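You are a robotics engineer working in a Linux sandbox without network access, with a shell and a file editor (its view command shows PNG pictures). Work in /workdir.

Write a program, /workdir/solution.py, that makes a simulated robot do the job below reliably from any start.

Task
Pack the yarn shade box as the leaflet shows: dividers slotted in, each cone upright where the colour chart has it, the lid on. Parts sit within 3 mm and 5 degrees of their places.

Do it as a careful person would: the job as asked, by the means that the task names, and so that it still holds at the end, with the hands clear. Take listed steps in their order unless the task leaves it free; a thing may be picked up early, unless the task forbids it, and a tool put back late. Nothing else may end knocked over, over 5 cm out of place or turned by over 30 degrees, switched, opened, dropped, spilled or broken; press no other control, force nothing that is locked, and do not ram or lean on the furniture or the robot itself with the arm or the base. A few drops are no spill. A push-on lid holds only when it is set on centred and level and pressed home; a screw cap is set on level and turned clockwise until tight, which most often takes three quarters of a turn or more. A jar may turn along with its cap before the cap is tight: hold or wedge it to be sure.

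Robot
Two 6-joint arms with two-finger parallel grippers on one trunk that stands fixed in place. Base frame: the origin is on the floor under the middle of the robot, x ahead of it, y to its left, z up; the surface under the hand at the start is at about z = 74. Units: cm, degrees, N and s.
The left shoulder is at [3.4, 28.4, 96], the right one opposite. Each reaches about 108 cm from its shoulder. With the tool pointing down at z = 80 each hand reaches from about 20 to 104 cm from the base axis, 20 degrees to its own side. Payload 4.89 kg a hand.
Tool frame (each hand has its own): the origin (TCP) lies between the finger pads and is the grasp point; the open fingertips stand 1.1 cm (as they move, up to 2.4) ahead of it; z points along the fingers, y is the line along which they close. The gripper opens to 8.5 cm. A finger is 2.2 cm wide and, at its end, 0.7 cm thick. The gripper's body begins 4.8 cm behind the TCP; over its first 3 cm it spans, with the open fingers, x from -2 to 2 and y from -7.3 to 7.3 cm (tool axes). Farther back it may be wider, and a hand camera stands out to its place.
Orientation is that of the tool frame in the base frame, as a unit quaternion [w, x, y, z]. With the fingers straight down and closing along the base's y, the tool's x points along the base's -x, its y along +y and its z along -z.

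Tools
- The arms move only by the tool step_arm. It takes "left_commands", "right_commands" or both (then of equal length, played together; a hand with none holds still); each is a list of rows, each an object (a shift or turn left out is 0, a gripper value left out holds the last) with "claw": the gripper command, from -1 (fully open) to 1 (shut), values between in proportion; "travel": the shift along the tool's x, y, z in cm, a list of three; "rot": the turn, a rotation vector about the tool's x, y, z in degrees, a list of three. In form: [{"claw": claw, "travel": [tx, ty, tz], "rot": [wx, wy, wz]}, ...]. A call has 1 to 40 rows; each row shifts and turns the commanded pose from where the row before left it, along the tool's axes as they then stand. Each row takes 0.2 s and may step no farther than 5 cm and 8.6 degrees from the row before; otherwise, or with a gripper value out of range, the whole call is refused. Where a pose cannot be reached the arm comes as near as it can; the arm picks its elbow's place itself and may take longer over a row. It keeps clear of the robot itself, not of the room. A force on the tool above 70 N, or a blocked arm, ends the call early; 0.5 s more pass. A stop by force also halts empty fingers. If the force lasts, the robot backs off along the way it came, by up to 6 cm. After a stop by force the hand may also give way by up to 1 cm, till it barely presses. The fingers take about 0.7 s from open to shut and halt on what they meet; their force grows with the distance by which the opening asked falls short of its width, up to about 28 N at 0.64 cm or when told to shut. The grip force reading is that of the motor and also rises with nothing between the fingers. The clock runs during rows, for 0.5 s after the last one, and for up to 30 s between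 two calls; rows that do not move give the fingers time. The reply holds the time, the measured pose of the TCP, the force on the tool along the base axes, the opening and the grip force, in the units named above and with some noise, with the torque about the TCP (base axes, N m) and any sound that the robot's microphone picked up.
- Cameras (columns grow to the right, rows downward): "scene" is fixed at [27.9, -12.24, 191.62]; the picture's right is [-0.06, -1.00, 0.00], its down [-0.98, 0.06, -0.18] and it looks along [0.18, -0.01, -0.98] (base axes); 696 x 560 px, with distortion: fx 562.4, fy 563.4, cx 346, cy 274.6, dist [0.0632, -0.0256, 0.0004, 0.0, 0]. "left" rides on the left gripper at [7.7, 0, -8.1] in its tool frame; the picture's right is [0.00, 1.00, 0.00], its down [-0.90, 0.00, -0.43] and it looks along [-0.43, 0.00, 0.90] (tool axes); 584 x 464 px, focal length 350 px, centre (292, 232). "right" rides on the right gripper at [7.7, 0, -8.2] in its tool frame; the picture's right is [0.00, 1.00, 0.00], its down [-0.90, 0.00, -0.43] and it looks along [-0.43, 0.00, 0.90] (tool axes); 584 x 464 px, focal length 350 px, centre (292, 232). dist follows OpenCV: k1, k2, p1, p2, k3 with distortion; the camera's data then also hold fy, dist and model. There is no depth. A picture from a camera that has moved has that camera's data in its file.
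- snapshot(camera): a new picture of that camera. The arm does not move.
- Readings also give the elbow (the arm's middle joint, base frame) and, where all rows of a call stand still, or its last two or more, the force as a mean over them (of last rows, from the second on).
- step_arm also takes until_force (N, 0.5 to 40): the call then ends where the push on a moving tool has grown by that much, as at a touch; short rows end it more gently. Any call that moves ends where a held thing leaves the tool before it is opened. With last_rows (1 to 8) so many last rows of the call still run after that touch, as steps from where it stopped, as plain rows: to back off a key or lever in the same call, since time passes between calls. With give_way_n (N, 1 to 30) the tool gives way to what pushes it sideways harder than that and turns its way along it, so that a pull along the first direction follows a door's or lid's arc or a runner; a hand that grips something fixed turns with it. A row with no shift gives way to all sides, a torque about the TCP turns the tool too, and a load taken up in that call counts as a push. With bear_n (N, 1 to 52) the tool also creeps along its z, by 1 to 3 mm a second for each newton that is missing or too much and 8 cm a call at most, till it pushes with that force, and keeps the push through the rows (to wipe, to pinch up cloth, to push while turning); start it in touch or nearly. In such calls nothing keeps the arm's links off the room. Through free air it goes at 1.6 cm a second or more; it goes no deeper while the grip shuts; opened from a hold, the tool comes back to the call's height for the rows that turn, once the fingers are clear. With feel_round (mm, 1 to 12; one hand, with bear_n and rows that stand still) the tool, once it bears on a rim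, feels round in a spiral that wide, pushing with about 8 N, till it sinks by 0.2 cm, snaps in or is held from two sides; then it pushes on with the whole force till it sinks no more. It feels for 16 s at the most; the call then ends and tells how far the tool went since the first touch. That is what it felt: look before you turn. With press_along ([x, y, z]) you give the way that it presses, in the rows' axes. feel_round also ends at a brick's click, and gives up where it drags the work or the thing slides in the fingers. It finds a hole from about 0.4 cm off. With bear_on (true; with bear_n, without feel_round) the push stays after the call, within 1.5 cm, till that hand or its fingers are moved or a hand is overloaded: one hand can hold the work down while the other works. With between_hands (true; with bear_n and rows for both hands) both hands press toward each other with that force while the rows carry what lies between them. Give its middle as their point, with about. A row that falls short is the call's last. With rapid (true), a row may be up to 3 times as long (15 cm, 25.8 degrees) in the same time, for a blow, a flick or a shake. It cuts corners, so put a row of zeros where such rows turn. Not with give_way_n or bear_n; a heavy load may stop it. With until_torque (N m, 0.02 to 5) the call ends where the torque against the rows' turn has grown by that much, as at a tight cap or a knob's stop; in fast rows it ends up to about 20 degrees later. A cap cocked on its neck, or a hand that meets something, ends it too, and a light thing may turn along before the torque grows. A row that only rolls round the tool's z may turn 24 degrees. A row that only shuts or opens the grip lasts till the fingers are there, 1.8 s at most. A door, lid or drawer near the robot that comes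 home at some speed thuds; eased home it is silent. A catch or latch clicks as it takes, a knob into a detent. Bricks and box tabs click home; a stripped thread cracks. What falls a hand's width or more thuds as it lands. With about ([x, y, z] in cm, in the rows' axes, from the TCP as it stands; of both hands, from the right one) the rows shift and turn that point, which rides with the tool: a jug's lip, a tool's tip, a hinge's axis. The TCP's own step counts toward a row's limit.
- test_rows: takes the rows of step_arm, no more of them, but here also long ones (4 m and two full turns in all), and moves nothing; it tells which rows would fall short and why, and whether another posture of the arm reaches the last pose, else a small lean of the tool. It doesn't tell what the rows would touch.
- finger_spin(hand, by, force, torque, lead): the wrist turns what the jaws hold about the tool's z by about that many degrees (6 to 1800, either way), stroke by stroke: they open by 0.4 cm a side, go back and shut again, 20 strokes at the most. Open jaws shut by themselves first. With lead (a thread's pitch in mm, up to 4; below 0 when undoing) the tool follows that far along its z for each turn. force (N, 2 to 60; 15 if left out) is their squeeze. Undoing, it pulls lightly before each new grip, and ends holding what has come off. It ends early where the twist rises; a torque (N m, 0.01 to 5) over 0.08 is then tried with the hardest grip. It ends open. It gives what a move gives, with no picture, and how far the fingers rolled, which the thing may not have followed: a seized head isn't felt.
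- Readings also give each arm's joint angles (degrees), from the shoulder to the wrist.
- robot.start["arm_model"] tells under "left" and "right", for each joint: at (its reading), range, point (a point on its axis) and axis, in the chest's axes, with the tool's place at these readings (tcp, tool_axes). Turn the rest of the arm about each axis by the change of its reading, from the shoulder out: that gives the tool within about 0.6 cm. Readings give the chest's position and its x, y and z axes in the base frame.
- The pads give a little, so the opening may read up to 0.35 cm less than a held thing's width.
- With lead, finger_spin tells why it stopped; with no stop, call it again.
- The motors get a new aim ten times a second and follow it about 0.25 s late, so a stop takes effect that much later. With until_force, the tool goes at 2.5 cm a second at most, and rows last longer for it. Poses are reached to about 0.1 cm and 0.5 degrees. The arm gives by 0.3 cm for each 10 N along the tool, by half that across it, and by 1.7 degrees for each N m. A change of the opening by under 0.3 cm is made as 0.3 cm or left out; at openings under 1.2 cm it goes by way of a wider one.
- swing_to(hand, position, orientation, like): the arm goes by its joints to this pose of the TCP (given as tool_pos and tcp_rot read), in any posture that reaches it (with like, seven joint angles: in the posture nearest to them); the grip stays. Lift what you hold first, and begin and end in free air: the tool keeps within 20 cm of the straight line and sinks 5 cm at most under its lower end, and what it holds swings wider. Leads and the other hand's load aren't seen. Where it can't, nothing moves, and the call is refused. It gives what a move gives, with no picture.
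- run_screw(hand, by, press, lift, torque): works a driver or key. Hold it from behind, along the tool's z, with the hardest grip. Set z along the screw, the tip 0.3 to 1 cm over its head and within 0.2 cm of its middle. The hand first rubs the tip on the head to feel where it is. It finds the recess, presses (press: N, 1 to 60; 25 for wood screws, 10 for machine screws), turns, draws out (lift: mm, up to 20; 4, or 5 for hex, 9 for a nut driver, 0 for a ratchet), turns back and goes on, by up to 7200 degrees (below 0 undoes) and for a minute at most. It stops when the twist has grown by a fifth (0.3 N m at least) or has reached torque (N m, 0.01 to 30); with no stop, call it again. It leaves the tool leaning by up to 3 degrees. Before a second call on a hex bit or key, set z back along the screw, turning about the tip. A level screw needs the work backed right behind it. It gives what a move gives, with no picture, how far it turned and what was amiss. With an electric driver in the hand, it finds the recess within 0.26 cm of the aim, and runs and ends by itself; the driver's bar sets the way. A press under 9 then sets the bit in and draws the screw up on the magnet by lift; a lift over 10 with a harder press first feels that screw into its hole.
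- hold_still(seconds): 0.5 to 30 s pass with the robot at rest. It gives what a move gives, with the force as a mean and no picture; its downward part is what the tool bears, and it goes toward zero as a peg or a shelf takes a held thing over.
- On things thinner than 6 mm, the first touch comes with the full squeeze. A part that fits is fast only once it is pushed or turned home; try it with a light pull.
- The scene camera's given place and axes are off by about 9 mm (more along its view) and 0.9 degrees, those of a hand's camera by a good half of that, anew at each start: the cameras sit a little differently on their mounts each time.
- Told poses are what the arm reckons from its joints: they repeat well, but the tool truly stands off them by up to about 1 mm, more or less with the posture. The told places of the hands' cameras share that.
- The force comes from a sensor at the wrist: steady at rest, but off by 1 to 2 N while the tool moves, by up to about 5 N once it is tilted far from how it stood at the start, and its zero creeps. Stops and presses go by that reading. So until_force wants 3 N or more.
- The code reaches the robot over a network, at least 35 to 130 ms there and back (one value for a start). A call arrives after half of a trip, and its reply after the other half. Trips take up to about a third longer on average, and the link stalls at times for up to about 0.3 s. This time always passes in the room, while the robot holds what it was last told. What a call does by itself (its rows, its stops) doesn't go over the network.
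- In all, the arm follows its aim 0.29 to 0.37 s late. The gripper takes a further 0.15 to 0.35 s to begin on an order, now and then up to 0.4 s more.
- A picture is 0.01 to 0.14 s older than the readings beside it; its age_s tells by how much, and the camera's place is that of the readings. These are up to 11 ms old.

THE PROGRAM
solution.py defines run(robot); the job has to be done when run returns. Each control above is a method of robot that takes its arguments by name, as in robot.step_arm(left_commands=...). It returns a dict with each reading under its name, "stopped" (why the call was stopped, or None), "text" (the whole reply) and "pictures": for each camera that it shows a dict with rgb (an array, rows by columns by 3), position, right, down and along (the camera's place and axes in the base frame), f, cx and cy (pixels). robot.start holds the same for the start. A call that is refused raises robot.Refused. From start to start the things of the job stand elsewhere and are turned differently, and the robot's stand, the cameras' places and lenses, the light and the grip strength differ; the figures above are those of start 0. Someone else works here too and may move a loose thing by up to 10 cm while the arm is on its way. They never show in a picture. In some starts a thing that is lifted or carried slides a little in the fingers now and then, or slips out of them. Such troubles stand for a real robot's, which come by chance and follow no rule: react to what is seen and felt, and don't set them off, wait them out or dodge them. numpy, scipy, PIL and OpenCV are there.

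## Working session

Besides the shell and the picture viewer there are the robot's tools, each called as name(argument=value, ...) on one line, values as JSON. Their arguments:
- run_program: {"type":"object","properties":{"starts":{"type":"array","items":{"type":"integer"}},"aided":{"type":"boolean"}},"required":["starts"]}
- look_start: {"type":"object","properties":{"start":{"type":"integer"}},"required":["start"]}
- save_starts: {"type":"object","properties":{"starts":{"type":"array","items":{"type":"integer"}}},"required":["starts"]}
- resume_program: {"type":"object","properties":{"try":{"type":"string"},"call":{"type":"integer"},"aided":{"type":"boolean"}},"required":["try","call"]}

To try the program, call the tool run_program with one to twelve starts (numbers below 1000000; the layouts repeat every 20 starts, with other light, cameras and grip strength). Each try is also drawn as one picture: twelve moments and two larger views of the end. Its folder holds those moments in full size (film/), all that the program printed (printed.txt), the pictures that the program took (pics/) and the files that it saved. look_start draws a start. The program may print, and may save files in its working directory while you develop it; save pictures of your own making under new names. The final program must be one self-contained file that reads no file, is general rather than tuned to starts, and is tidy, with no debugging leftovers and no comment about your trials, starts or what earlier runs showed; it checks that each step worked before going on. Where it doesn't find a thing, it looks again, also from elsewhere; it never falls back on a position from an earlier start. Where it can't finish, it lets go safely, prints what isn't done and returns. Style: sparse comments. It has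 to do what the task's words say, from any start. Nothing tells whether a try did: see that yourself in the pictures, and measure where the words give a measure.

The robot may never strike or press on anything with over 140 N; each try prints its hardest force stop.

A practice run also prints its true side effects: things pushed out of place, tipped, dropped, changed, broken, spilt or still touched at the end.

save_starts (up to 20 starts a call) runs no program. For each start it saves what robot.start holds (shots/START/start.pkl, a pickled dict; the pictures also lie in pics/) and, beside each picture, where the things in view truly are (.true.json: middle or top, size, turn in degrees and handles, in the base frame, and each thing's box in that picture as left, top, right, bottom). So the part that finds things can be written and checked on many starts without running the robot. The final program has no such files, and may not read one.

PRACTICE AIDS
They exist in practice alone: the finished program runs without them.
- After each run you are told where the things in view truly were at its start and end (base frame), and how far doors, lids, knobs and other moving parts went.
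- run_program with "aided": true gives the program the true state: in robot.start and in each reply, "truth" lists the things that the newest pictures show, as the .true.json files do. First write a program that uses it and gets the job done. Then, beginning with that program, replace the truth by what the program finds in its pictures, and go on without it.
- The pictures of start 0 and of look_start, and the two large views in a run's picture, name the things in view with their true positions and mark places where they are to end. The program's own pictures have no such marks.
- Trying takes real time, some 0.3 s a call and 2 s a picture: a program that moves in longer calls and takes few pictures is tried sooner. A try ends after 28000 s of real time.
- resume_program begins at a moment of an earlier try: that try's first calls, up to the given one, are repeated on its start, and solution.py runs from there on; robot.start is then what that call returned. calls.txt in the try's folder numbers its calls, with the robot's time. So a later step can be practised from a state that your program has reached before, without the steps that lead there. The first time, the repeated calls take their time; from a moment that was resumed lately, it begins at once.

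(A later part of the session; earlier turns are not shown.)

```bash
cd /workdir && cat src/d_find.py src/e_things.py
```

```text
RIM_EDGES = np.concatenate([rectangle(OUTER, RIM), rectangle(INNER, RIM, -1)], axis=1)
LID_EDGES = np.concatenate([rectangle(LID, LID_HEIGHT), circle(KNOB_R, KNOB_TOP)], axis=1)
LEVEL = (3, 3, 0, 0, 0, 10)


def card_edges(length):
    """The top face of a divider, whose frame lies in the middle of that face."""
    end = length / 2 - 0.5
    return segments(*[((-end, s * CARD / 2, 0), (end, s * CARD / 2, 0), -s * Y) for s in (-1, 1)])


def held_edge(view, card):
    """The top edge of a held divider that faces away from the camera, before the fingers."""
    side = -np.sign(card.inverse()(view.camera.p)[1])
    return segments(((-1.4, side * CARD / 2, 0), (-7.6, side * CARD / 2, 0), -side * Y), spacing=0.15)


def card_shift(view, card, length, search=1.5):
    """How far along itself a divider lies off the pose, by its ends and notches; None if they don't show."""
    step = 0.04
    along = np.arange(-length / 2 - search - 1, length / 2 + search + 1, step)
    rgb, seen = view.colours(card(along[None, :, None] * X + np.array([-0.32, -0.05, 0.05, 0.32])[:, None, None] * Y))
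    colour, known = np.log(rgb + 12), minimum_filter1d(seen.all(0), 13)
    top = colour[1:3].mean(0)
    contrast = np.linalg.norm(colour[[0, 3]] - top, axis=2).min(0)
    change, rise = (gaussian_filter1d(profile, 2.5, axis=0, order=1) / step for profile in (top, contrast))
    # At an end the top's colour changes and it ceases to stand out from both sides; a notch is only darker.
    marks = [(-s * length / 2, np.minimum(np.linalg.norm(change, axis=1), s * rise)) for s in (-1, 1)]
    if length == LONG:
        marks += [(n * PITCH + s * 0.32, s * change.mean(1)) for n in (-1, 0, 1) for s in (-1, 1)]
    shifts = np.arange(-search, search, step)
    curves = np.array([np.interp(at + shifts, along, strength * known) for at, strength in marks])
    near = np.abs(shifts - shifts[np.clip(curves, -1, 1.5).sum(0).argmax()]) < 0.25
    weights = [np.maximum(c[near] - c[near].max() / 2, 0) for c in curves if c[near].max() > 0.3]
    if len(weights) < (2 if length == LONG else 1):
        return None
    return float(np.mean([w @ shifts[near] / w.sum() for w in weights]))


def fit_card(view, card, length, reach=5):
    """Refines the pose of a standing divider; None if it is not there."""
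    card, share = fit([view], card_edges(length), card, (0, 3, 0, 0, 0, 5), (reach, 3, 2))
    shift = card_shift(view, card, length)
    return card @ Pose(shift * X) if share > 0.5 and shift is not None else None


def find_box(view, centre, radius):
    """The box's pose up to a half turn, or None."""
    cell, z, guesses = 0.3, view.arm.table + RIM, []
    a, b = (np.array(OUTER) + INNER) / 2 / cell
    for yaw in np.arange(0, 90, 2.0):
        points, pixels = plan_view(view, centre, radius + 16, z, cell, yaw)
        grey, clear = view.sample(view.grey, pixels), np.float32(view.sample(view.clear, pixels))
        maps = ridges(grey, clear, 2), ridges(grey.T.copy(), clear.T.copy(), 2)
        for quarter in (0, 1):
            scores, weights = [], []
            for way, (length, away) in enumerate(((a, b), (b, a))):
                for store, image in zip((scores, weights), maps[way ^ quarter]):
                    mean = run_mean(image, 2 * length)
                    store += [offset(mean, s * away, 0).T if way ^ quarter else offset(mean, s * away, 0)
                              for s in (-1, 1)]
            total = sum(scores) / (sum(weights) + 0.8)
            at = np.unravel_index(total.argmax(), total.shape)
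            guesses.append((total[at], flat(points[at] - RIM * Z, yaw + 90 * quarter)))
    slack = (3, 3, 0.2, 0.2, 0.2, 10) if view.arm.mount.any() else (3, 3, 1, 1, 1, 10)
    pose, share = best_fit(fit([view], RIM_EDGES, pose, slack) for _, pose in sorted(guesses, key=lambda c: -c[0])[:3])
    return level(pose, view.arm.table) if share > 0.6 and sum(walls_seen(view, pose)) >= 3 else None


def level(box, table):
    return flat(np.r_[box(RIM * Z)[:2], table], box.yaw)


def walls_seen(view, box):
    """How many of the box's short and of its long walls show their rim where the pose has it."""
    points, along, toward = placed(RIM_EDGES, box)
    found, normal, _, good = view.edges(points, along, toward, 2)
    good &= np.abs(((view.project(points) - found) * normal).sum(1)) < 1.3
    return [sum((good & (side * RIM_EDGES[0][:, k] > INNER[k] - 0.1)).sum() >= 16 for side in (-1, 1))
            for k in (0, 1)]


def calibrate(arm, views, box):
    """Finds the camera's true seat on the hand, and the table's height, from several views of the box."""
    x = np.r_[arm.mount, np.zeros(4)]

    def apply(values):
        for view in views:
            view.camera = view.told.nudged(values[:6])
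        return box.nudged(np.r_[values[6:9], 0, 0, values[9]])

    def errors(values):
        points = apply(values)(RIM_EDGES[0])
        return np.concatenate([((view.project(points) - found) * normal).sum(1)[good]
                               for view, (found, normal, _, good) in zip(views, seen)])

    for reach in (14, 7, 3, 2):
        model = placed(RIM_EDGES, apply(x))
        seen = [view.edges(*model, reach) for view in views]
        x = least_squares(lambda v: np.r_[errors(v), v[:6], 10 * v[8]], x, loss="soft_l1", f_scale=0.3).x
    agreeing = (np.abs(errors(x)) < 1).sum() / sum(s[2].sum() for s in seen)
    return x[:6], apply(x), agreeing


def label_evidence(view, box):
    """Positive if the label is seen on the -y wall or is missing from the +y wall, else negative."""
    evidence = 0.0
    eye = box.inverse()(view.camera.p)
    for side in (-1, 1):
        if (side * eye[1] - OUTER[1]) / eye[2] > 0.2:
            points = [(x, side * OUTER[1], z) for x in np.linspace(-5.5, 5.5, 23) for z in (1.6, 3.5)]
            rgb, seen = view.colours(box(points))
            if seen.sum() > 25:
                red = rgb[seen, 0] > 1.6 * rgb[seen, 1:].max(1)
                evidence -= side * (2 * red.mean() - 1)
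    return evidence


def find_cards(view, centre, radius):
    """The dividers that stand in the rack, as (length, pose)."""
    cell, found = 0.15, []
    for yaw in np.arange(0, 180, 1.5):
        points, pixels = plan_view(view, centre, radius + 12, view.arm.table + RACK_TOP, cell, yaw)
        ridge, known = ridges(view.sample(view.grey, pixels), np.float32(view.sample(view.clear, pixels)), 3)
        for length in (LONG, SHORT):
            score = length * run_mean(ridge - 0.5 * known, length / cell)
            for _ in range(6):
                row, column = np.unravel_index(score.argmax(), score.shape)
                if score[row, column] < 0.27 * length:
                    break
                found.append((score[row, column], length, flat(points[row, column], yaw)))
                score[max(row - 8, 0):row + 9, max(column - 80, 0):column + 81] = 0
    cards, tried = [], []
    for _, length, pose in sorted(found, key=lambda c: -c[0]):
        if not any(np.all(np.abs(other.inverse()(pose.p)[:2]) < (12, 1.5)) for other in tried):
            tried.append(pose)
            pose = fit_card(view, pose, length)
            if pose and view.colours(pose([length / 2 * X, -length / 2 * X]))[1].all():
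                cards.append((length, pose))
    return cards


def find_lid(view, centre, radius, z):
    """The pose of the level lid whose lower edge is at height z, or None."""
    for knob in find_discs(view, centre, radius, z + KNOB_TOP, KNOB_R):
        poses = [flat(knob - KNOB_TOP * Z, yaw) for yaw in range(0, 180, 2)]
        pose = max(poses, key=lambda pose: view.edges(*placed(LID_EDGES, pose), 2, True)[3].sum())
        pose, share = fit([view], LID_EDGES, pose, LEVEL, (3, 2), coloured=True)
        if share > 0.6:
            return pose
    return None


def lid_slide(before, view, held):
    """How the lid has moved in the fingers, by its lettering, since the view just before it was gripped; or None."""
    old, new = (np.uint8(np.minimum(100 * v.grey / cv2.GaussianBlur(v.grey + 5, (0, 0), 12), 255)) for v in (before, view))
    pixels = cv2.goodFeaturesToTrack(old, 200, 0.2, 7, mask=cv2.erode(before.clear & view.clear, np.ones((25, 25))))
    if pixels is None:
        return None
    moved = cv2.calcOpticalFlowPyrLK(old, new, pixels, None, maxLevel=4)[0][:, 0]
    lid = before.tool @ held
    points = lid.inverse()(before.on_plane(pixels[:, 0], lid.p[2] + LID_HEIGHT))
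    keep = np.all(np.abs(points[:, :2]) < (9, 7), axis=1) & (np.linalg.norm(points[:, :2], axis=1) > 2.8)

    def errors(values):
        return (view.project((view.tool @ held).nudged(values)(points)) - moved)[keep].ravel()

    values = np.zeros(6)
    for scale in (3, 0.4) if keep.sum() > 20 else ():
        values = least_squares(errors, values, loss="cauchy", f_scale=scale).x
    return Pose().nudged(values) if (np.abs(errors(values)) < 0.7).sum() > max(keep.sum(), 40) else None


def find_discs(view, centre, radius, z, size):
    """Middles of tan discs of that radius at height z: the cones' cores or the lid's knob."""
    cell = size / 7
    points, pixels = plan_view(view, centre, radius + 2 * size, z, cell)
    colour = cv2.GaussianBlur(np.log(view.sample(view.rgb, pixels) + 10), (0, 0), 0.8)
    middle = cv2.blur(colour, (5, 5))
    score = np.zeros(colour.shape[:2], np.float32)
    for x, y, _ in circle(1, 0, 16)[0]:
        inside, outside = (np.linalg.norm(offset(colour, r * y, r * x) - middle, axis=2) for r in (4.8, 9.2))
        score += (np.minimum(outside / 0.25, 1) - np.minimum(inside / 0.2, 1.5)) / 16
    warm, yellow = middle[..., 0] - middle[..., 1], middle[..., 1] - middle[..., 2]
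    score *= (warm > 0.05) & (warm < 0.42) & (yellow > 0.1) & (yellow < 0.62) & (view.sample(view.clear, pixels) > 0)
    peaks = (score > 0.4) & (score == cv2.dilate(score, np.ones((15, 15), np.uint8)))
    discs = []
    for point in points[peaks]:
        pose, share = fit([view], circle(size, 0), Pose(point), (1, 1, 0, 0, 0, 0), (3, 2), coloured=True)
        if share > 0.6 and view.colours(pose(circle(size, 0)[0]))[1].mean() > 0.7:
            discs.append(pose.p)
    return discs


def shade_of(view, top):
    """The yarn's colour on the shoulder of an upright cone, relative to its core, which is lit alike."""
    ring = top + circle(1.17, SHOULDER - CONE_HEIGHT)[0]
    apart = np.linalg.norm(view.on_plane(view.project(ring), top[2]) - top, axis=1)
    toward = (ring - top)[:, :2] @ (view.camera.p - top)[:2]
    rgb, seen = view.colours(ring)
    use = seen & (apart > CORE_R + 0.25) & (toward >= np.median(toward))
    if use.sum() < 4:
        return None
    core = np.median(view.colours(top + circle(0.4, 0, 12)[0])[0], axis=0)
    return np.log((np.median(rgb[use], axis=0) + 0.15 * core.mean()) / (core + 0.15 * core.mean()))


def outline(eye, top, bottom):
    """The outline of a frustum about z, seen from the eye; its ends are given as (radius, z)."""
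    upper, lower = circle(*top), circle(*bottom)
    normal = np.cross(upper[1], upper[0] - lower[0])
    front = ((eye - upper[0]) * normal).sum(1) > 0
    parts = [upper[:, front != (eye[2] > top[1])], lower[:, front != (eye[2] < bottom[1])]]
    flare = (bottom[0] - top[0]) / (top[1] - bottom[1])
    cosine = (top[0] + flare * (top[1] - eye[2])) / max(np.hypot(*eye[:2]), 1e-6)
    for side in (-1, 1) if abs(cosine) < 1 else ():
        out = turn((bearing(eye) + side * np.degrees(np.arccos(cosine))) * Z) @ X
        parts.append(segments((top[0] * out + top[1] * Z, bottom[0] * out + bottom[1] * Z, -out), spacing=0.3))
    return np.concatenate(parts, axis=1)


def cone_edges(view, cone, depth):
    """The outlines of a cone's core and yarn, down to that depth below its top, where its frame lies."""
    eye, step = cone.inverse()(view.camera.p), SHOULDER - CONE_HEIGHT
    parts = [outline(eye, (CORE_R, 0), (CORE_R, step)), outline(eye, (SHOULDER_R, step), (HEM_R, HEM - CONE_HEIGHT))]
    near, far = (0, 1) if eye[2] > step else (1, 0)
    hull = cv2.convexHull(np.float32(view.project(cone(parts[near][0]))))
    parts[far] = parts[far][:, [cv2.pointPolygonTest(hull, tuple(pixel), True) < -2
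                                for pixel in view.project(cone(parts[far][0]))]]
    edges = np.concatenate(parts, axis=1)
    return edges[:, edges[0][:, 2] >= -depth]


class Slab:
    def __init__(self, half, low, high, paint=NAVY, middle=(0, 0)):
        self.low, self.high = np.r_[np.subtract(middle, half), low], np.r_[np.add(middle, half), high]
        self.corners = np.array(list(product(*zip(self.low, self.high))))
        self.paint = paint

    def contains(self, points):
        return np.all((points > self.low) & (points < self.high), axis=1)

    def skin(self, spacing):
        """Rows of surface point, normal times area, paint."""
        size, rows = self.high - self.low, []
        counts = np.ceil(size / spacing)
        ticks = [low + (np.arange(n) + 0.5) * s / n for low, s, n in zip(self.low, size, counts)]
        for axis, (sign, end) in product(range(3), ((-1, self.low), (1, self.high))):
            points = list(product(*ticks[:axis], [end[axis]], *ticks[axis + 1:]))
            normal = sign * np.eye(3)[axis] * size.prod() / size[axis] / len(points)
            rows += [[*point, *normal, self.paint] for point in points]
        return np.array(rows)


class Lathe:
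    def __init__(self, *profile):
        """The profile runs from the top to the bottom as (radius, z, paint up to there)."""
        self.profile = np.array(profile, float)
        self.corners = np.concatenate([circle(r, z, 12)[0] for r, z, _ in profile])
        self.paint = int(profile[len(profile) // 2][2])

    def contains(self, points):
        radius, z, _ = self.profile.T
        return np.hypot(*points.T[:2]) < np.interp(-points[:, 2], -z, radius, 0, 0)

    def skin(self, spacing):
        rows = []
        for start, end in zip(self.profile, self.profile[1:]):
            rings = int(np.ceil(np.linalg.norm((end - start)[:2]) / spacing))
            dr, dz, _ = (end - start) / rings
            for ring in np.arange(rings) + 0.5:
                radius = start[0] + ring * dr
                points, _, inward = circle(radius, start[1] + ring * dz, int(2 * np.pi * radius / spacing) + 2)
                normals = (dr * Z + dz * inward) * 2 * np.pi * radius / len(points)
                rows.append(np.c_[points, normals, np.full(len(points), end[2])])
        return np.concatenate(rows)


class Thing:
    """A rigid thing with its last known pose; sure tells whether it is still taken to be there."""

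    def __init__(self, name, *pieces):
        self.name, self.pieces = name, pieces
        self.pose, self.sure, self.packed = None, False, False
        self.points = self.skin(0.4)[:, :3]
        self.middle = (self.points.min(0) + self.points.max(0)) / 2

    def skin(self, spacing):
        return np.concatenate([piece.skin(spacing) for piece in self.pieces])

    def seen_at(self, pose):
        self.pose, self.sure = pose, True

    @property
    def centre(self):
        return self.pose(self.middle)

    @property
    def standing(self):
        return self.pose.R[2, 2] > 1 - 1e-9


def new_box():
    half, middle = np.subtract(OUTER, INNER) / 2, np.add(OUTER, INNER) / 2
    walls = [Slab((half[0], OUTER[1]), FLOOR, RIM, CREAM, (s * middle[0], 0)) for s in (-1, 1)]
    walls += [Slab((OUTER[0], half[1]), FLOOR, RIM, CREAM, (0, s * middle[1])) for s in (-1, 1)]
    return Thing("box", *walls, Slab(BASE, 0, FLOOR))


# The tool's pose in a part's frame before and after the fingers shut; press is a further way to feel forward.
Grip = namedtuple("Grip", "start seat width cost press")


def grip_at(tips, width, cost, skew=0.0, press=0.0):
    """A grip by the pose of the shut fingertips. With skew, shutting turns the part by that angle."""
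    ahead = fingertip(width)
    return Grip((tips @ Pose(R=turn(skew * X))).backed(ahead), tips.backed(ahead), width, cost, press)


def grips_from_above(lowest, width, yaws, tilts):
    """Grips on something round, with the fingertips no lower than that."""
    return [grip_at(Pose((lowest + 1.1 * np.sin(np.radians(abs(tilt)))) * Z, tool_axes(yaw, tilt)), width, abs(tilt) / 20)
            for yaw, tilt in product(yaws, tilts)]


class Part(Thing):
    """A thing to pack. Each kind gives its grips, its edges in any posture and its crown, the edges from above.

    slack is its freedom when it stands, play the slope of its x and y axes that still counts as standing,
    grain the spacing of the surface points by which it is searched for, and weight is in newtons.
    """
    spins = (0, 180)

    def righted(self, views, pose):
        return pose

    def clashes(self, pose, things):
        """Whether much of the part would lie inside those things."""
        skin = self.skin(self.grain)
        points = pose(skin[:, :3] - CARD / 2 * unit(skin[:, 3:6]))
        inside = [piece.contains(thing.pose.inverse()(points)) for thing in things for piece in thing.pieces]
        return np.any(inside, axis=0).mean() > 0.3

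    def stood(self, pose):
        return flat(pose.p, pose.yaw) if pose.R[2, 2] > 0 and np.all(np.abs(pose.R[2, :2]) < self.play) else pose


class Card(Part):
    """A divider. Its frame lies in the middle of its top edge, x along it."""
    slack, play, grain, weight = (0, 3, 0, 0, 0, 5), (0.022, 0.18), 1.2, 0.5
    upturned = Pose(-CARD_HEIGHT * Z, turn(180 * X))

    def __init__(self, length, x, y):
        name = "long divider" if length == LONG else "short divider"
        super().__init__(name, Slab((length / 2, CARD / 2), -CARD_HEIGHT, 0, CREAM))
        self.length = length
        self.place = flat((x * PITCH, y * PITCH, FLOOR + CARD_HEIGHT), 0 if length == LONG else 90)
        self.grips = [*self.face_grips(), *self.edge_grips()]

    def face_grips(self):
        end, middle = self.length / 2, 0 if self.length == LONG else -0.7
        for yaw, tilt, depth, x in product((0, 180), (0, -20, 20, -38, 38), (2.1, 1.7, 1.2, 0.6),
                                           (0, -end / 2, end / 2, 2 - end, end - 1)):
            tips = Pose().spun(yaw) @ Pose((middle + x, 0, -depth), tool_axes(0, tilt))
            for skew in (0, -20, 20):
                cost = 2.1 - depth + abs(skew) / 10 + 3 * bool(tilt or x) + abs(x) / 10
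                yield grip_at(tips, CARD, cost, skew)
                yield grip_at(self.upturned @ tips, CARD, cost + 8, skew)

    def edge_grips(self):
        end = self.length / 2 - 1.3
        for face, yaw, roll, x in product((-90, 90), (0, 180), (0, -25, 25), (-5.5, 5.5, -end, end, 0)):
            sine, cosine = np.sin(np.radians(abs(roll))), np.cos(np.radians(roll))
            tips = Pose((x, 0, -CARD_HEIGHT / 2), turn(face * X)) @ Pose(R=tool_axes(yaw, 0, roll))
            cost = 5 + abs(roll) / 12 + abs(x) / 20 + 3 * (x == 0)
            yield grip_at(tips.backed(0.1 - sine * CARD_HEIGHT / 2), CARD_HEIGHT * cosine, cost, press=0.9)

    def crown(self, view, pose):
        return card_edges(self.length)

    def edges(self, view, pose):
        """The face toward the camera and, on a standing divider, the far side of its upper edge."""
        eye = pose.inverse()(view.camera.p)
        near, end, z = np.copysign(CARD / 2, eye[1]), self.length / 2 - 0.5, 0 if eye[2] > 0 else -CARD_HEIGHT
        if abs(eye[1]) < 0.12 * abs(eye[2]):
            return np.array(placed(card_edges(self.length), Pose(z * Z)))
        face = Pose((0, near, -CARD_HEIGHT / 2), turn(90 * X))
        edges = np.array(placed(rectangle((self.length / 2, CARD_HEIGHT / 2), 0), face))
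        if abs(pose.R[2, 2]) < 0.6:
            return edges
        return np.concatenate([edges, segments(((-end, -near, z), (end, -near, z), near * Y))], axis=1)

    def turns(self, rng, count):
        roll = rng.choice([0, 60, 90, 90, 120], count) + rng.normal(0, 8, count)
        return Rotation.from_euler("ZYX", np.c_[rng.uniform(0, 180, count), rng.normal(0, 9, count), roll], True)

    def righted(self, views, pose):
        """Tells the top edge from the bottom edge by the notches."""
        places, depth = ((-1, 0, 1), -0.9) if self.length == LONG else ((-0.5, 0.5), 0.9 - CARD_HEIGHT)
        points = np.array([[(n * PITCH + x, 0, depth + z) for x in np.linspace(-0.9, 0.9, 19)]
                           for n in places for z in (-0.4, 0, 0.4)])

        def notches(pose):
            total = 0.0
            for view in views:
                rgb, seen = view.colours(pose(points))
                light = np.log(rgb + 10)
                odd = np.linalg.norm(light - light[:, [0]], axis=2), np.linalg.norm(light - light[:, [-1]], axis=2)
                total += np.minimum(np.minimum(*odd)[:, 5:-5].max(1), 0.5) @ seen.all(1)
            return total

        return max(pose, pose @ self.upturned, key=notches)


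class Cone(Part):
    """A cone of yarn. Its frame lies on top of its core."""
    slack, play, grain, weight = (1, 1, 0, 0, 0, 0), (0.08, 0.08), 0.8, 0.8
    spins = range(0, 360, 15)
    grips = grips_from_above(-2.1, 3.05, spins, range(-32, 33, 8))
    grips += [grip_at(Pose(z * Z, tool_axes(spin, tilt)).backed(-past), width, cost - 3 * past + abs(abs(tilt) - 90) / 15)
              for (z, width, cost), past, spin, tilt in product(
                  ((-4.6, 4.0, 8), (-3.1, 3.6, 12), (-1.7, 3.2, 13)), (1.0, 0.4), spins,
                  (-180, -150, -120, -90, -60, 60, 90, 120, 150))]

    def __init__(self, shade):
        step, foot = SHOULDER - CONE_HEIGHT, 0.35 - CONE_HEIGHT
        super().__init__(NAMES[shade] + " cone", Lathe(
            (0, 0, TAN), (CORE_R, 0, TAN), (CORE_R, step, TAN), (SHOULDER_R, step, shade),
            (HEM_R, HEM - CONE_HEIGHT, shade), (FOOT_R, foot, shade), (FOOT_R, -CONE_HEIGHT, TAN),
            (0, -CONE_HEIGHT, TAN)))
        self.shade = shade
        self.place = Pose(((shade % 4 - 1.5) * PITCH, (1 - shade // 4) * PITCH, FLOOR + CONE_HEIGHT))

    def crown(self, view, pose):
        boxed = pose.p[2] > view.arm.table + CONE_HEIGHT + FLOOR / 2
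        return cone_edges(view, pose, FLOOR + CONE_HEIGHT - RIM if boxed else CONE_HEIGHT)

    def edges(self, view, pose):
        return cone_edges(view, pose, CONE_HEIGHT)

    def turns(self, rng, count):
        return Rotation.from_quat(rng.normal(size=(count, 4)))


class Lid(Part):
    """Its frame lies in the middle of its lower edge."""
    slack, play, grain, weight = LEVEL, (0.02, 0.026), 2.2, 2.1
    grips = grips_from_above(KNOB_TOP - 1.9, 2 * KNOB_R, (-90, 90), (0, -12, 12))
    place = Pose(FLOOR * Z)

    def __init__(self):
        knob = Lathe((0, KNOB_TOP, TAN), (KNOB_R, KNOB_TOP, TAN), (KNOB_R, LID_HEIGHT, TAN))
        super().__init__("lid", Slab(LID, 0, LID_HEIGHT), knob)

    def edges(self, view, pose):
        return LID_EDGES

    crown = edges

    def turns(self, rng, count):
        return Rotation.from_euler("ZYX", np.c_[rng.uniform(0, 180, count), rng.normal(0, 12, (count, 2))], True)
```

```bash
cd /workdir && cat src/f_search.py src/g_grip.py src/h_scene.py
```

```text
def palette_of(views, box):
    """The RGB of every paint in this camera, from the rim and floor of the empty box and the bench around it."""
    def colour(half, z):
        samples = [view.colours(box(rectangle(half, z)[0])) for view in views]
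        return np.median(np.concatenate([rgb[seen] for rgb, seen in samples]), axis=0)

    cream = colour(np.add(OUTER, INNER) / 2, RIM)
    return np.array([*PAINTS * cream, colour((5, 3), FLOOR), colour(np.add(BASE, 2.5), 0)])


def likeness(view, paints, others, width):
    """Maps from -1 to 1 of how well each paint explains the picture; other things count as unknown."""
    palette = view.arm.palette
    rgb, floor = view.rgb[::2, ::2], 0.14 * palette[CREAM].mean()
    apart = {}
    for paint in {*paints, CREAM, TAN, NAVY, BENCH}:
        light = np.clip(rgb.sum(2, keepdims=True) / palette[paint].sum(), 0.2, 1.6)
        apart[paint] = np.linalg.norm(np.log((rgb + floor) / (light * palette[paint] + floor)), axis=2)
    rivals = [apart[paint] for paint in apart if paint not in paints]
    rival = np.minimum(np.min(rivals, axis=0), 0.2)
    maps = {paint: np.float32(np.clip((rival - apart[paint]) / 0.04, -1, 1)) for paint in paints}
    for thing in others if NAVY not in paints else ():
        for piece in thing.pieces:
            mask = np.zeros(rgb.shape[:2], np.uint8)
            pixels = np.clip(view.project(thing.pose(piece.corners)) / 2, -3000, 3000)
            cv2.fillConvexPoly(mask, cv2.convexHull(np.int32(pixels)), 1)
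            mask = cv2.dilate(mask, np.ones((3, 3), np.uint8)) > 0
            for paint, image in maps.items() if piece.paint != NAVY else ():
                alike = np.linalg.norm(unit(palette[paint]) - unit(palette[piece.paint])) < 0.07
                image[mask] = np.clip(image[mask], -0.3, 0.1 if alike else 1)
    for paint, image in maps.items():
        image = cv2.GaussianBlur(image * view.clear[::2, ::2], (0, 0), 1.5)
        maps[paint] = image - 2 * np.maximum(cv2.GaussianBlur(image, (0, 0), width), 0)
    return maps


def search(views, part, others, centre, radius, lowest, rng):
    """The likeliest poses of a part near the centre, from the colours of its surface in all views."""
    skin = part.skin(part.grain)
    points, normals, paints = np.float32(skin[:, :3] - part.middle), np.float32(skin[:, 3:6]), skin[:, 6].astype(int)
    width = np.median(np.ptp(points, axis=0))
    maps = [likeness(view, set(paints), others, 0.4 * width * view.f / np.linalg.norm(view.camera.p - centre))
            for view in views]

    def score(middles, turns):
        R, total = np.float32(turns.as_matrix()), 0.0
        world = points @ R.transpose(0, 2, 1) + np.float32(middles)[:, None]
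        for view, images in zip(views, maps):
            toward = np.einsum("ni,nij->nj", unit(view.camera.p - middles), R)
            area, pixels = np.maximum(toward @ normals.T, 0), view.project(world) / 2
            for paint, image in images.items():
                total += (area[:, paints == paint] * view.sample(image, pixels[:, paints == paint])).sum(1)
        astray = np.maximum(np.linalg.norm((middles - centre)[:, :2], axis=1) - radius, 0)
        return total / len(views) - 10 * (np.maximum(lowest - world[..., 2].min(1), 0) + astray)

    cloud = centre + rng.uniform(-1, 1, (60000, 3)) * [radius, radius, 5]
    votes = sum(view.sample(images[part.pieces[0].paint], view.project(cloud.reshape(-1, 100, 3)) / 2).ravel()
                for view, images in zip(views, maps))
    turns = part.turns(rng, 3000)
    anchors = points[rng.integers(len(points), size=3000)] * 0.7
    middles = cloud[rng.choice(np.argsort(-votes)[:300], 3000)] - turns.apply(anchors)
    values = score(middles, turns)
    reach = np.maximum(np.linalg.norm(np.abs(points).max(0) * (1 - np.eye(3)), axis=1), 2)
    for step, keep in zip(np.geomspace(1.2, 0.1, 24), np.geomspace(200, 8, 24).astype(int)):
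        order = distinct(values, middles, turns, step)[:keep]
        brood = np.tile(order, 1000 // keep + 4)
        noise = rng.normal(0, step, (len(brood), 6)) * (rng.random((len(brood), 6)) < 0.5)
        noise[:len(order)] = 0
        middles = middles[brood] + turns[brood].apply(noise[:, :3])
        turns = turns[brood] * Rotation.from_rotvec(noise[:, 3:] / reach)
        values = score(middles, turns).reshape(-1, len(order))
        best = values.argmax(0) * len(order) + np.arange(len(order))
        values, middles, turns = values.max(0), middles[best], turns[best]
    return [(values[i], Pose(middles[i], turns[i].as_matrix()) @ Pose(-part.middle))
            for i in distinct(values, middles, turns, 1.0)]


def distinct(values, middles, turns, cell):
    """Indices from the best value down, without near copies."""
    order = np.argsort(-values)
    keys = np.round(np.c_[middles / (2 * cell), turns.apply(Z) * 1.5][order])
    return order[np.sort(np.unique(keys, axis=0, return_index=True)[1])]


def unhidden(edges_of, cloud):
    """A model for fit without the edges that lie behind the cloud's points."""
    tree = cKDTree(cloud)

    def model(view, pose):
        edges = edges_of(view, pose)
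        points = pose(edges[0])
        rays = points[:, None] + unit(view.camera.p - points)[:, None] * np.arange(0.5, 9, 0.3)[:, None]
        free = tree.query(rays, distance_upper_bound=0.3)[0].min(1) > 0.3
        return edges[:, free] if free.any() else edges
    return model


Plan = namedtuple("Plan", "cost arm part grip opening")


def hand(opening, width):
    """The space that a gripper takes in its tool's frame while it shuts from the opening to the width."""
    tip, gap = fingertip(width), opening / 2
    return [Slab((1.1, gap + 0.75), tip - 1.0, tip), Slab((1.1, gap + 1.4), tip - 2.4, tip - 1.0),
            Slab((1.5, gap + 2.0), tip - 4.2, tip - 2.4), Slab((2.0, max(gap + 3.1, 6)), -7.8, tip - 4.2),
            Slab((4.0, 4.5), -25, -7.8), Slab((2.5, 4.5), -25, -7.0, middle=CAMERA_PLACE[:2])]


def clearance(tool, slabs, cloud, table=-np.inf):
    points = tool.inverse()(cloud)
    gaps = [np.maximum(slab.low - points, points - slab.high).max(1).min(initial=9) for slab in slabs]
    return min(*gaps, min(tool(slab.corners)[:, 2].min() for slab in slabs) - table)


def span(part, grip):
    """The opening that just admits the part, and the part's points that stand beside the gripper's body."""
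    points = grip.start.inverse()(part.points)
    between = (np.abs(points[:, 0]) < 1.4) & (points[:, 2] < fingertip(grip.width) + grip.press)
    return max(2 * np.abs(points[between, 1]).max(initial=0), grip.width), part.points[points[:, 2] < -3]


def hover_for(arm, grasp):
    return grasp.backed(max(7.5, (arm.table + 12.5 - grasp.p[2]) / max(-grasp.R[2, 2], 0.6)))


def plan_grip(arm, part, cloud, spurned):
    """The cheapest reachable grip with room for the hand, or None. Grasps like the spurned ones cost more."""
    cloud = cloud[np.linalg.norm(cloud - part.centre, axis=1) < 12 + np.ptp(part.points[:, 0])]
    options, best = [], None
    for grip in part.grips:
        tool = part.pose @ grip.start
        if tool.lean < 52:
            failed = sum(np.linalg.norm(old.p - tool.p) < 1 and angle_of(old.R.T @ tool.R) < 20 for old in spurned)
            options.append((grip.cost + (tool.lean / 30) ** 2 + arm.twist(tool) / 120 + 2.5 * failed, grip, tool))
    for cost, grip, tool in sorted(options, key=lambda option: option[0]):
        if best and cost >= best.cost:
            break
        width, beside = span(part, grip)
        obstacles = np.r_[cloud, part.pose(beside)]
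        for margin, extra in ((1.6, 0), (0.8, 1)):
            room = clearance(tool, hand(width + margin, grip.width), obstacles, arm.table)
            total = cost + extra + max(1 - room, 0)
            if room > 0.12 and not (best and total >= best.cost) and arm.reaches(tool, hover_for(arm, tool)):
                best = Plan(total, arm, part, grip, width + margin)
    return best


def plan_handover(giver, taker):
    """The giver's pose and the taker's plan for passing the load on so that it can be stood up, or None."""
    part, first, options = giver.load, giver.held.inverse(), []
    body = first(np.concatenate([slab.skin(0.6)[:, :3] for slab in hand(giver.opening + 1.2, giver.opening)]))
    for grip in part.grips:
        a, b = first.R[:, 2], grip.start.R[:, 2]
        apart = np.degrees(np.arccos(np.clip(a @ b, -1, 1)))
        if grip.start.lean < 40 and 50 < apart < 112 and np.allclose(grip.start.R, grip.seat.R):
            up, across = -unit(a + b), giver.sign * unit(b - a)
            middle = Pose((first.p + grip.start.p) / 2, np.c_[np.cross(across, up), across, up]).inverse()
            twist = abs(tool_angles(middle.R @ grip.start.R)[0])
            options.append((grip.cost + apart / 40 + twist / 200, grip, middle))
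    for cost, grip, middle in sorted(options, key=lambda option: option[0])[:60]:
        width, beside = span(part, grip)
        if clearance(grip.start, hand(width + 1.6, grip.width), np.r_[body, beside]) > 0.4:
            for yaw, x in product((0, -25, 25), (54, 46, 62)):
                pose = flat((x, 0, giver.table + 17), yaw) @ middle
                grasp = pose @ grip.start
                if giver.reaches(pose @ first) and taker.reaches(grasp, hover_for(taker, grasp)):
                    return pose @ first, Plan(cost, taker, part, grip, width + 1.6)
    return None


def rim_in_sight(tool, box):
    """How many rim points of the short or of the long walls, whichever are fewer, the hand's camera would show."""
    q = (tool @ Pose(CAMERA_PLACE, CAMERA_AXES)).inverse()(box(RIM_EDGES[0]))
    column, row = (q[:, :2] / q[:, 2:]).T
    seen = (np.abs(column) < 0.78) & (row > -0.62) & (row < 0.2) & ((np.abs(column) > 0.2) | (row < -0.2))
    long = np.abs(RIM_EDGES[1][:, 0]) > 0.5
    return min(seen[long].sum(), seen[~long].sum())


class Scene:
    """Where things are, as far as the hand cameras have shown."""

    def __init__(self, robot):
        self.arms = self.left, self.right = Arm(robot, "left"), Arm(robot, "right")
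        self.box, self.rack, self.lid = new_box(), Thing("rack", Slab((5, 6.8), 0, 1.6)), Lid()
        self.cards = [Card(LONG, 0, y) for y in (0.5, -0.5)] + [Card(SHORT, x, 0) for x in (-1, 0, 1)]
        self.cones = [Cone(shade) for shade in range(len(NAMES))]
        self.parts = [*self.cards, *self.cones, self.lid]
        self.area = self.lid_home = None
        self.rng = np.random.default_rng(0)

    def things(self, *but):
        left_out = [*but, self.left.load, self.right.load]
        return [thing for thing in (self.box, self.rack, *self.parts) if thing.sure and thing not in left_out]

    def cloud(self, *but):
        return np.concatenate([thing.pose(thing.points) for thing in self.things(*but)])

    def other(self, arm):
        return self.right if arm is self.left else self.left

    def use(self, arm):
        self.other(arm).park()
        return arm

    def arm_for(self, part, p):
        """Cones are the left arm's and the rest the right arm's, unless they lie well on the other side."""
        arm = self.left if part in self.cones else self.right
        return arm if p[1] * arm.sign > -18 else self.other(arm)

    def near_box(self, points, margin=0.0):
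        return bool(np.all(np.abs(self.box.pose.inverse()(points)[..., :2]) < np.add(BASE, margin), axis=-1).any())

    def move_box(self, pose):
        for part in self.parts:
            if part.packed:
                part.pose = pose @ self.box.pose.inverse() @ part.pose
        self.box.seen_at(pose)

    def survey_box(self, arm):
        spots = [np.array([x, y * arm.sign, arm.table + 4]) for x in (60, 48, 72) for y in (3, 32, -12)]
        for spot in [self.box.centre] + spots if self.box.sure else spots:
            view = arm.inspect(spot, 46, tilt=8)
            box = view and find_box(view.without([arm.load] if arm.load else []), spot, 26)
            if box:
                return self.move_box(like(box, self.box.pose.yaw) if self.box.sure else box)
        raise Failure("the box was not found")

    def track_box(self, *views):
        """Refines the box's pose; False unless a short and a long wall show about where they were."""
        loose = [part for part in self.parts if part.sure and not (part.packed and part in self.cards)]
        views, table = [view.without(loose) for view in views], views[0].arm.table
        box, share = fit(views, RIM_EDGES, self.box.pose.at_height(table), LEVEL, (10, 4, 2))
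        if share < 0.6 or not np.max([walls_seen(view, box) for view in views], axis=0).all():
            return False
        self.move_box(level(box, table))
        return True

    def prepare(self, arm):
        """Calibrates an arm's camera on the empty box and finds the box's labelled side."""
        self.survey_box(self.use(arm))
        centre, heading = self.box.pose(RIM * Z), arm.heading(self.box.pose.p)
        across, aside = heading + wrap(self.box.pose.yaw + 90 - heading, 180), 9 * turn(heading * Z) @ Y
        stances = [(across, -18, 0), (heading, 24, aside), (heading, 12, -aside),
                   (heading - 85, 0, 0), (heading + 85, 0, 0)]
        views = [arm.inspect(centre + shift, 29, yaw, tilt) for yaw, tilt, shift in sorted(stances, key=lambda s: s[0])]
        views = [view for view in views if view]
        require(len(views) > 2, "the box is out of sight")
        mount, box, agreeing = calibrate(arm, views, self.box.pose.at_height(arm.table))
        evidence = sum(label_evidence(view, box) for view in views)
        require(agreeing > 0.75 and abs(evidence) > 0.4, "the box was not seen well enough")
        arm.mount, arm.table, arm.palette = mount, box.p[2], palette_of(views, box)
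        self.box.seen_at(box if evidence > 0 else box.spun(180))
        return True

    def note_cones(self, view, spot):
        """Takes note of missing cones that stand on the table, the surest shades first."""
        sightings = []
        for top in find_discs(view, spot, 30, view.arm.table + CONE_HEIGHT, CORE_R):
            pose, share = fit([view], self.cones[0].edges, Pose(top), Cone.slack, (3, 2, 2), coloured=True)
            shade = shade_of(view, pose.p)
            if share > 0.6 and shade is not None and not self.near_box(top):
                distances = np.linalg.norm(SHADES - shade, axis=1)
                sightings.append((distances.min(), self.cones[distances.argmin()], pose))
        for distance, cone, pose in sorted(sightings, key=lambda sighting: sighting[0]):
            taken = any(known.sure and np.linalg.norm(known.pose.p - pose.p) < 2 for known in self.cones)
            if distance < 0.22 and not cone.sure and not taken:
                cone.seen_at(pose)

    def sort_shades(self, views):
        """Corrects which of the standing cones is which, from their shades in these views."""
        cones = [cone for cone in self.cones if cone.sure and cone.standing]
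        poses, costs = [cone.pose for cone in cones], 0.2 * (1 - np.eye(len(cones)))
        for view, (row, pose) in product(views, enumerate(poses)):
            shade = shade_of(view, pose.p)
            if shade is not None:
                costs[row] += [np.linalg.norm(SHADES[cone.shade] - shade) for cone in cones]
        for row, column in zip(*linear_sum_assignment(costs)):
            cones[column].pose = poses[row]

    def note_cards(self, view, spot):
        for length, pose in sorted(find_cards(view, spot, 20), key=lambda found: found[1].p[0]):
            taken = any(known.sure and np.linalg.norm(known.pose.p - pose.p) < 2 for known in self.cards)
            missing = [card for card in self.cards if card.length == length and not card.sure]
            if missing and not taken and not self.near_box(pose.p, 1):
                missing[0].seen_at(pose)

    def note_lid(self, view, spot):
        pose = find_lid(view, spot, 26, view.arm.table)
        if pose and not self.near_box(pose.p):
            self.lid.seen_at(pose)

    def scan(self, arm, parts, note, distance, spots):
        for x, y in spots:
            if not all(part.sure for part in parts):
                spot = np.array([x, y, arm.table + 4])
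                view = self.use(arm).inspect(spot, distance, tilt=8)
                if view:
                    note(view, spot)

    def survey_cones(self):
        self.scan(self.left, self.cones, self.note_cones, 36,
                  ((42, 0), (42, 25), (62, 12), (60, 42), (80, 38), (80, 8), (42, 45), (62, -12), (80, -10)))
        return True

    def racked(self, part):
        if part not in self.cards or not part.pose or self.near_box(part.pose.p):
            return False
        return part.standing and abs(part.pose.p[2] - self.right.table - RACK_TOP) < 0.4

    def survey_rack(self, x, y):
        """Finds the dividers in the rack afresh, since they move with it."""
        for card in filter(self.racked, self.cards):
            card.sure = False
        self.scan(self.right, self.cards, self.note_cards, 36, ((x, y), (x + 10, y + 5), (x - 10, y), (x + 7, y - 12)))
        poses = [card.pose for card in self.cards if card.sure and self.racked(card)]
        if poses:
            middle = np.mean([pose.p for pose in poses], axis=0)
            self.rack.seen_at(flat(middle - RACK_TOP * Z, poses[0].yaw))

    def survey_rest(self):
        self.survey_rack(48, -33)
        self.scan(self.right, [self.lid], self.note_lid, 44, ((72, -35), (60, -40), (75, -20), (50, -30)))
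        self.area, self.lid_home = Delaunay(self.cloud()[::25, :2]), self.lid.pose
        return True

    def refit(self, views, part, reach=8):
        """The part's pose as the views have it, or None if it is not about where it was."""
        edges, slack = (part.crown, part.slack) if part.standing else (part.edges, (0.1, 0.1, 0.1, 1, 1, 1))
        coloured = not (part.standing and part in self.cards)
        model = unhidden(edges, self.cloud(part))
        pose, share = best_fit(fit(views, model, part.pose, slack, (first, 3, 2), coloured) for first in (3, reach))
        return pose if share > 0.5 else None

    def identify(self, views, part, spot):
        """Seeks a part in any posture near the spot, first where it was left."""
        others, model = self.things(part), unhidden(part.edges, self.cloud(part))
        known = list(others)
        for attempt in range(0 if part.pose else 1, 4):
            guesses = search(views, part, others, spot, 16, views[0].arm.table, self.rng) if attempt else [(1, part.pose)]
            fits = []
            for value, guess in guesses[:8]:
                pose, share = fit(views, model, guess, (1, 1, 1, 15, 15, 15), (6, 3, 2), coloured=True)
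                if value > 0 and not part.clashes(pose, known):
                    fits.append((value * share ** 2, share, pose))
            _, share, pose = max(fits, key=lambda found: found[0], default=(0, 0, None))
            if share > (0.7 if attempt else 0.8):
                return part.seen_at(part.stood(part.righted(views, pose)))
            if attempt and pose:
                others.append(copy(part))
                others[-1].pose = pose

    def examine(self, arm, spot, sought):
        """Looks at a spot from several sides, seeks a part there and brings its neighbours up to date."""
        heading = arm.heading(spot)
        views = [arm.inspect(spot, 30, heading + yaw, tilt) or arm.inspect(spot, 30, heading + yaw / 2, tilt)
                 for yaw, tilt in ((-75, -12), (0, 16), (0, -16), (75, -12))]
        views = [view for view in views if view]
        if len(views) < 2:
            return
        self.track_box(*views)
        close = [part for part in self.parts
                 if sought not in (part, self.lid) and part.pose and np.linalg.norm(part.centre - spot) < 12]
        for part in close:
            if part.sure and not (part.packed and part in self.cards):
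                pose = self.refit(views, part)
                part.pose, part.sure, part.packed = pose or part.pose, bool(pose), bool(pose) and part.packed
        sought.sure = False
        for part in [sought] + close:
            if not part.sure:
                self.identify(views, part, spot)

    def hunt(self, part):
        """Looks for a part where it last was, then around there, then all over the table."""
        grid = [np.array([x, y, TABLE + 3]) for x in (42, 60, 78) for y in range(-45, 46, 18)]
        last = np.r_[part.centre[:2], TABLE + 3] if part.pose else grid[8]
        if self.racked(part):
            self.survey_rack(*last[:2])
        for spot in [last] + sorted(grid, key=lambda p: np.linalg.norm(p - last)):
            if part.sure:
                return
            arm = self.use(self.arm_for(part, spot))
            view = part not in self.cards and arm.inspect(spot, 40, tilt=8)
            if view:
                (self.note_lid if part is self.lid else self.note_cones)(view, spot)
            if not part.sure:
                self.examine(arm, spot, part)
                if part.sure and np.linalg.norm((part.centre - spot)[:2]) > 9:
                    self.examine(arm, np.r_[part.centre[:2], spot[2]], part)
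        if not part.sure:
            raise Unfinished(f"the {part.name} was not found")
```

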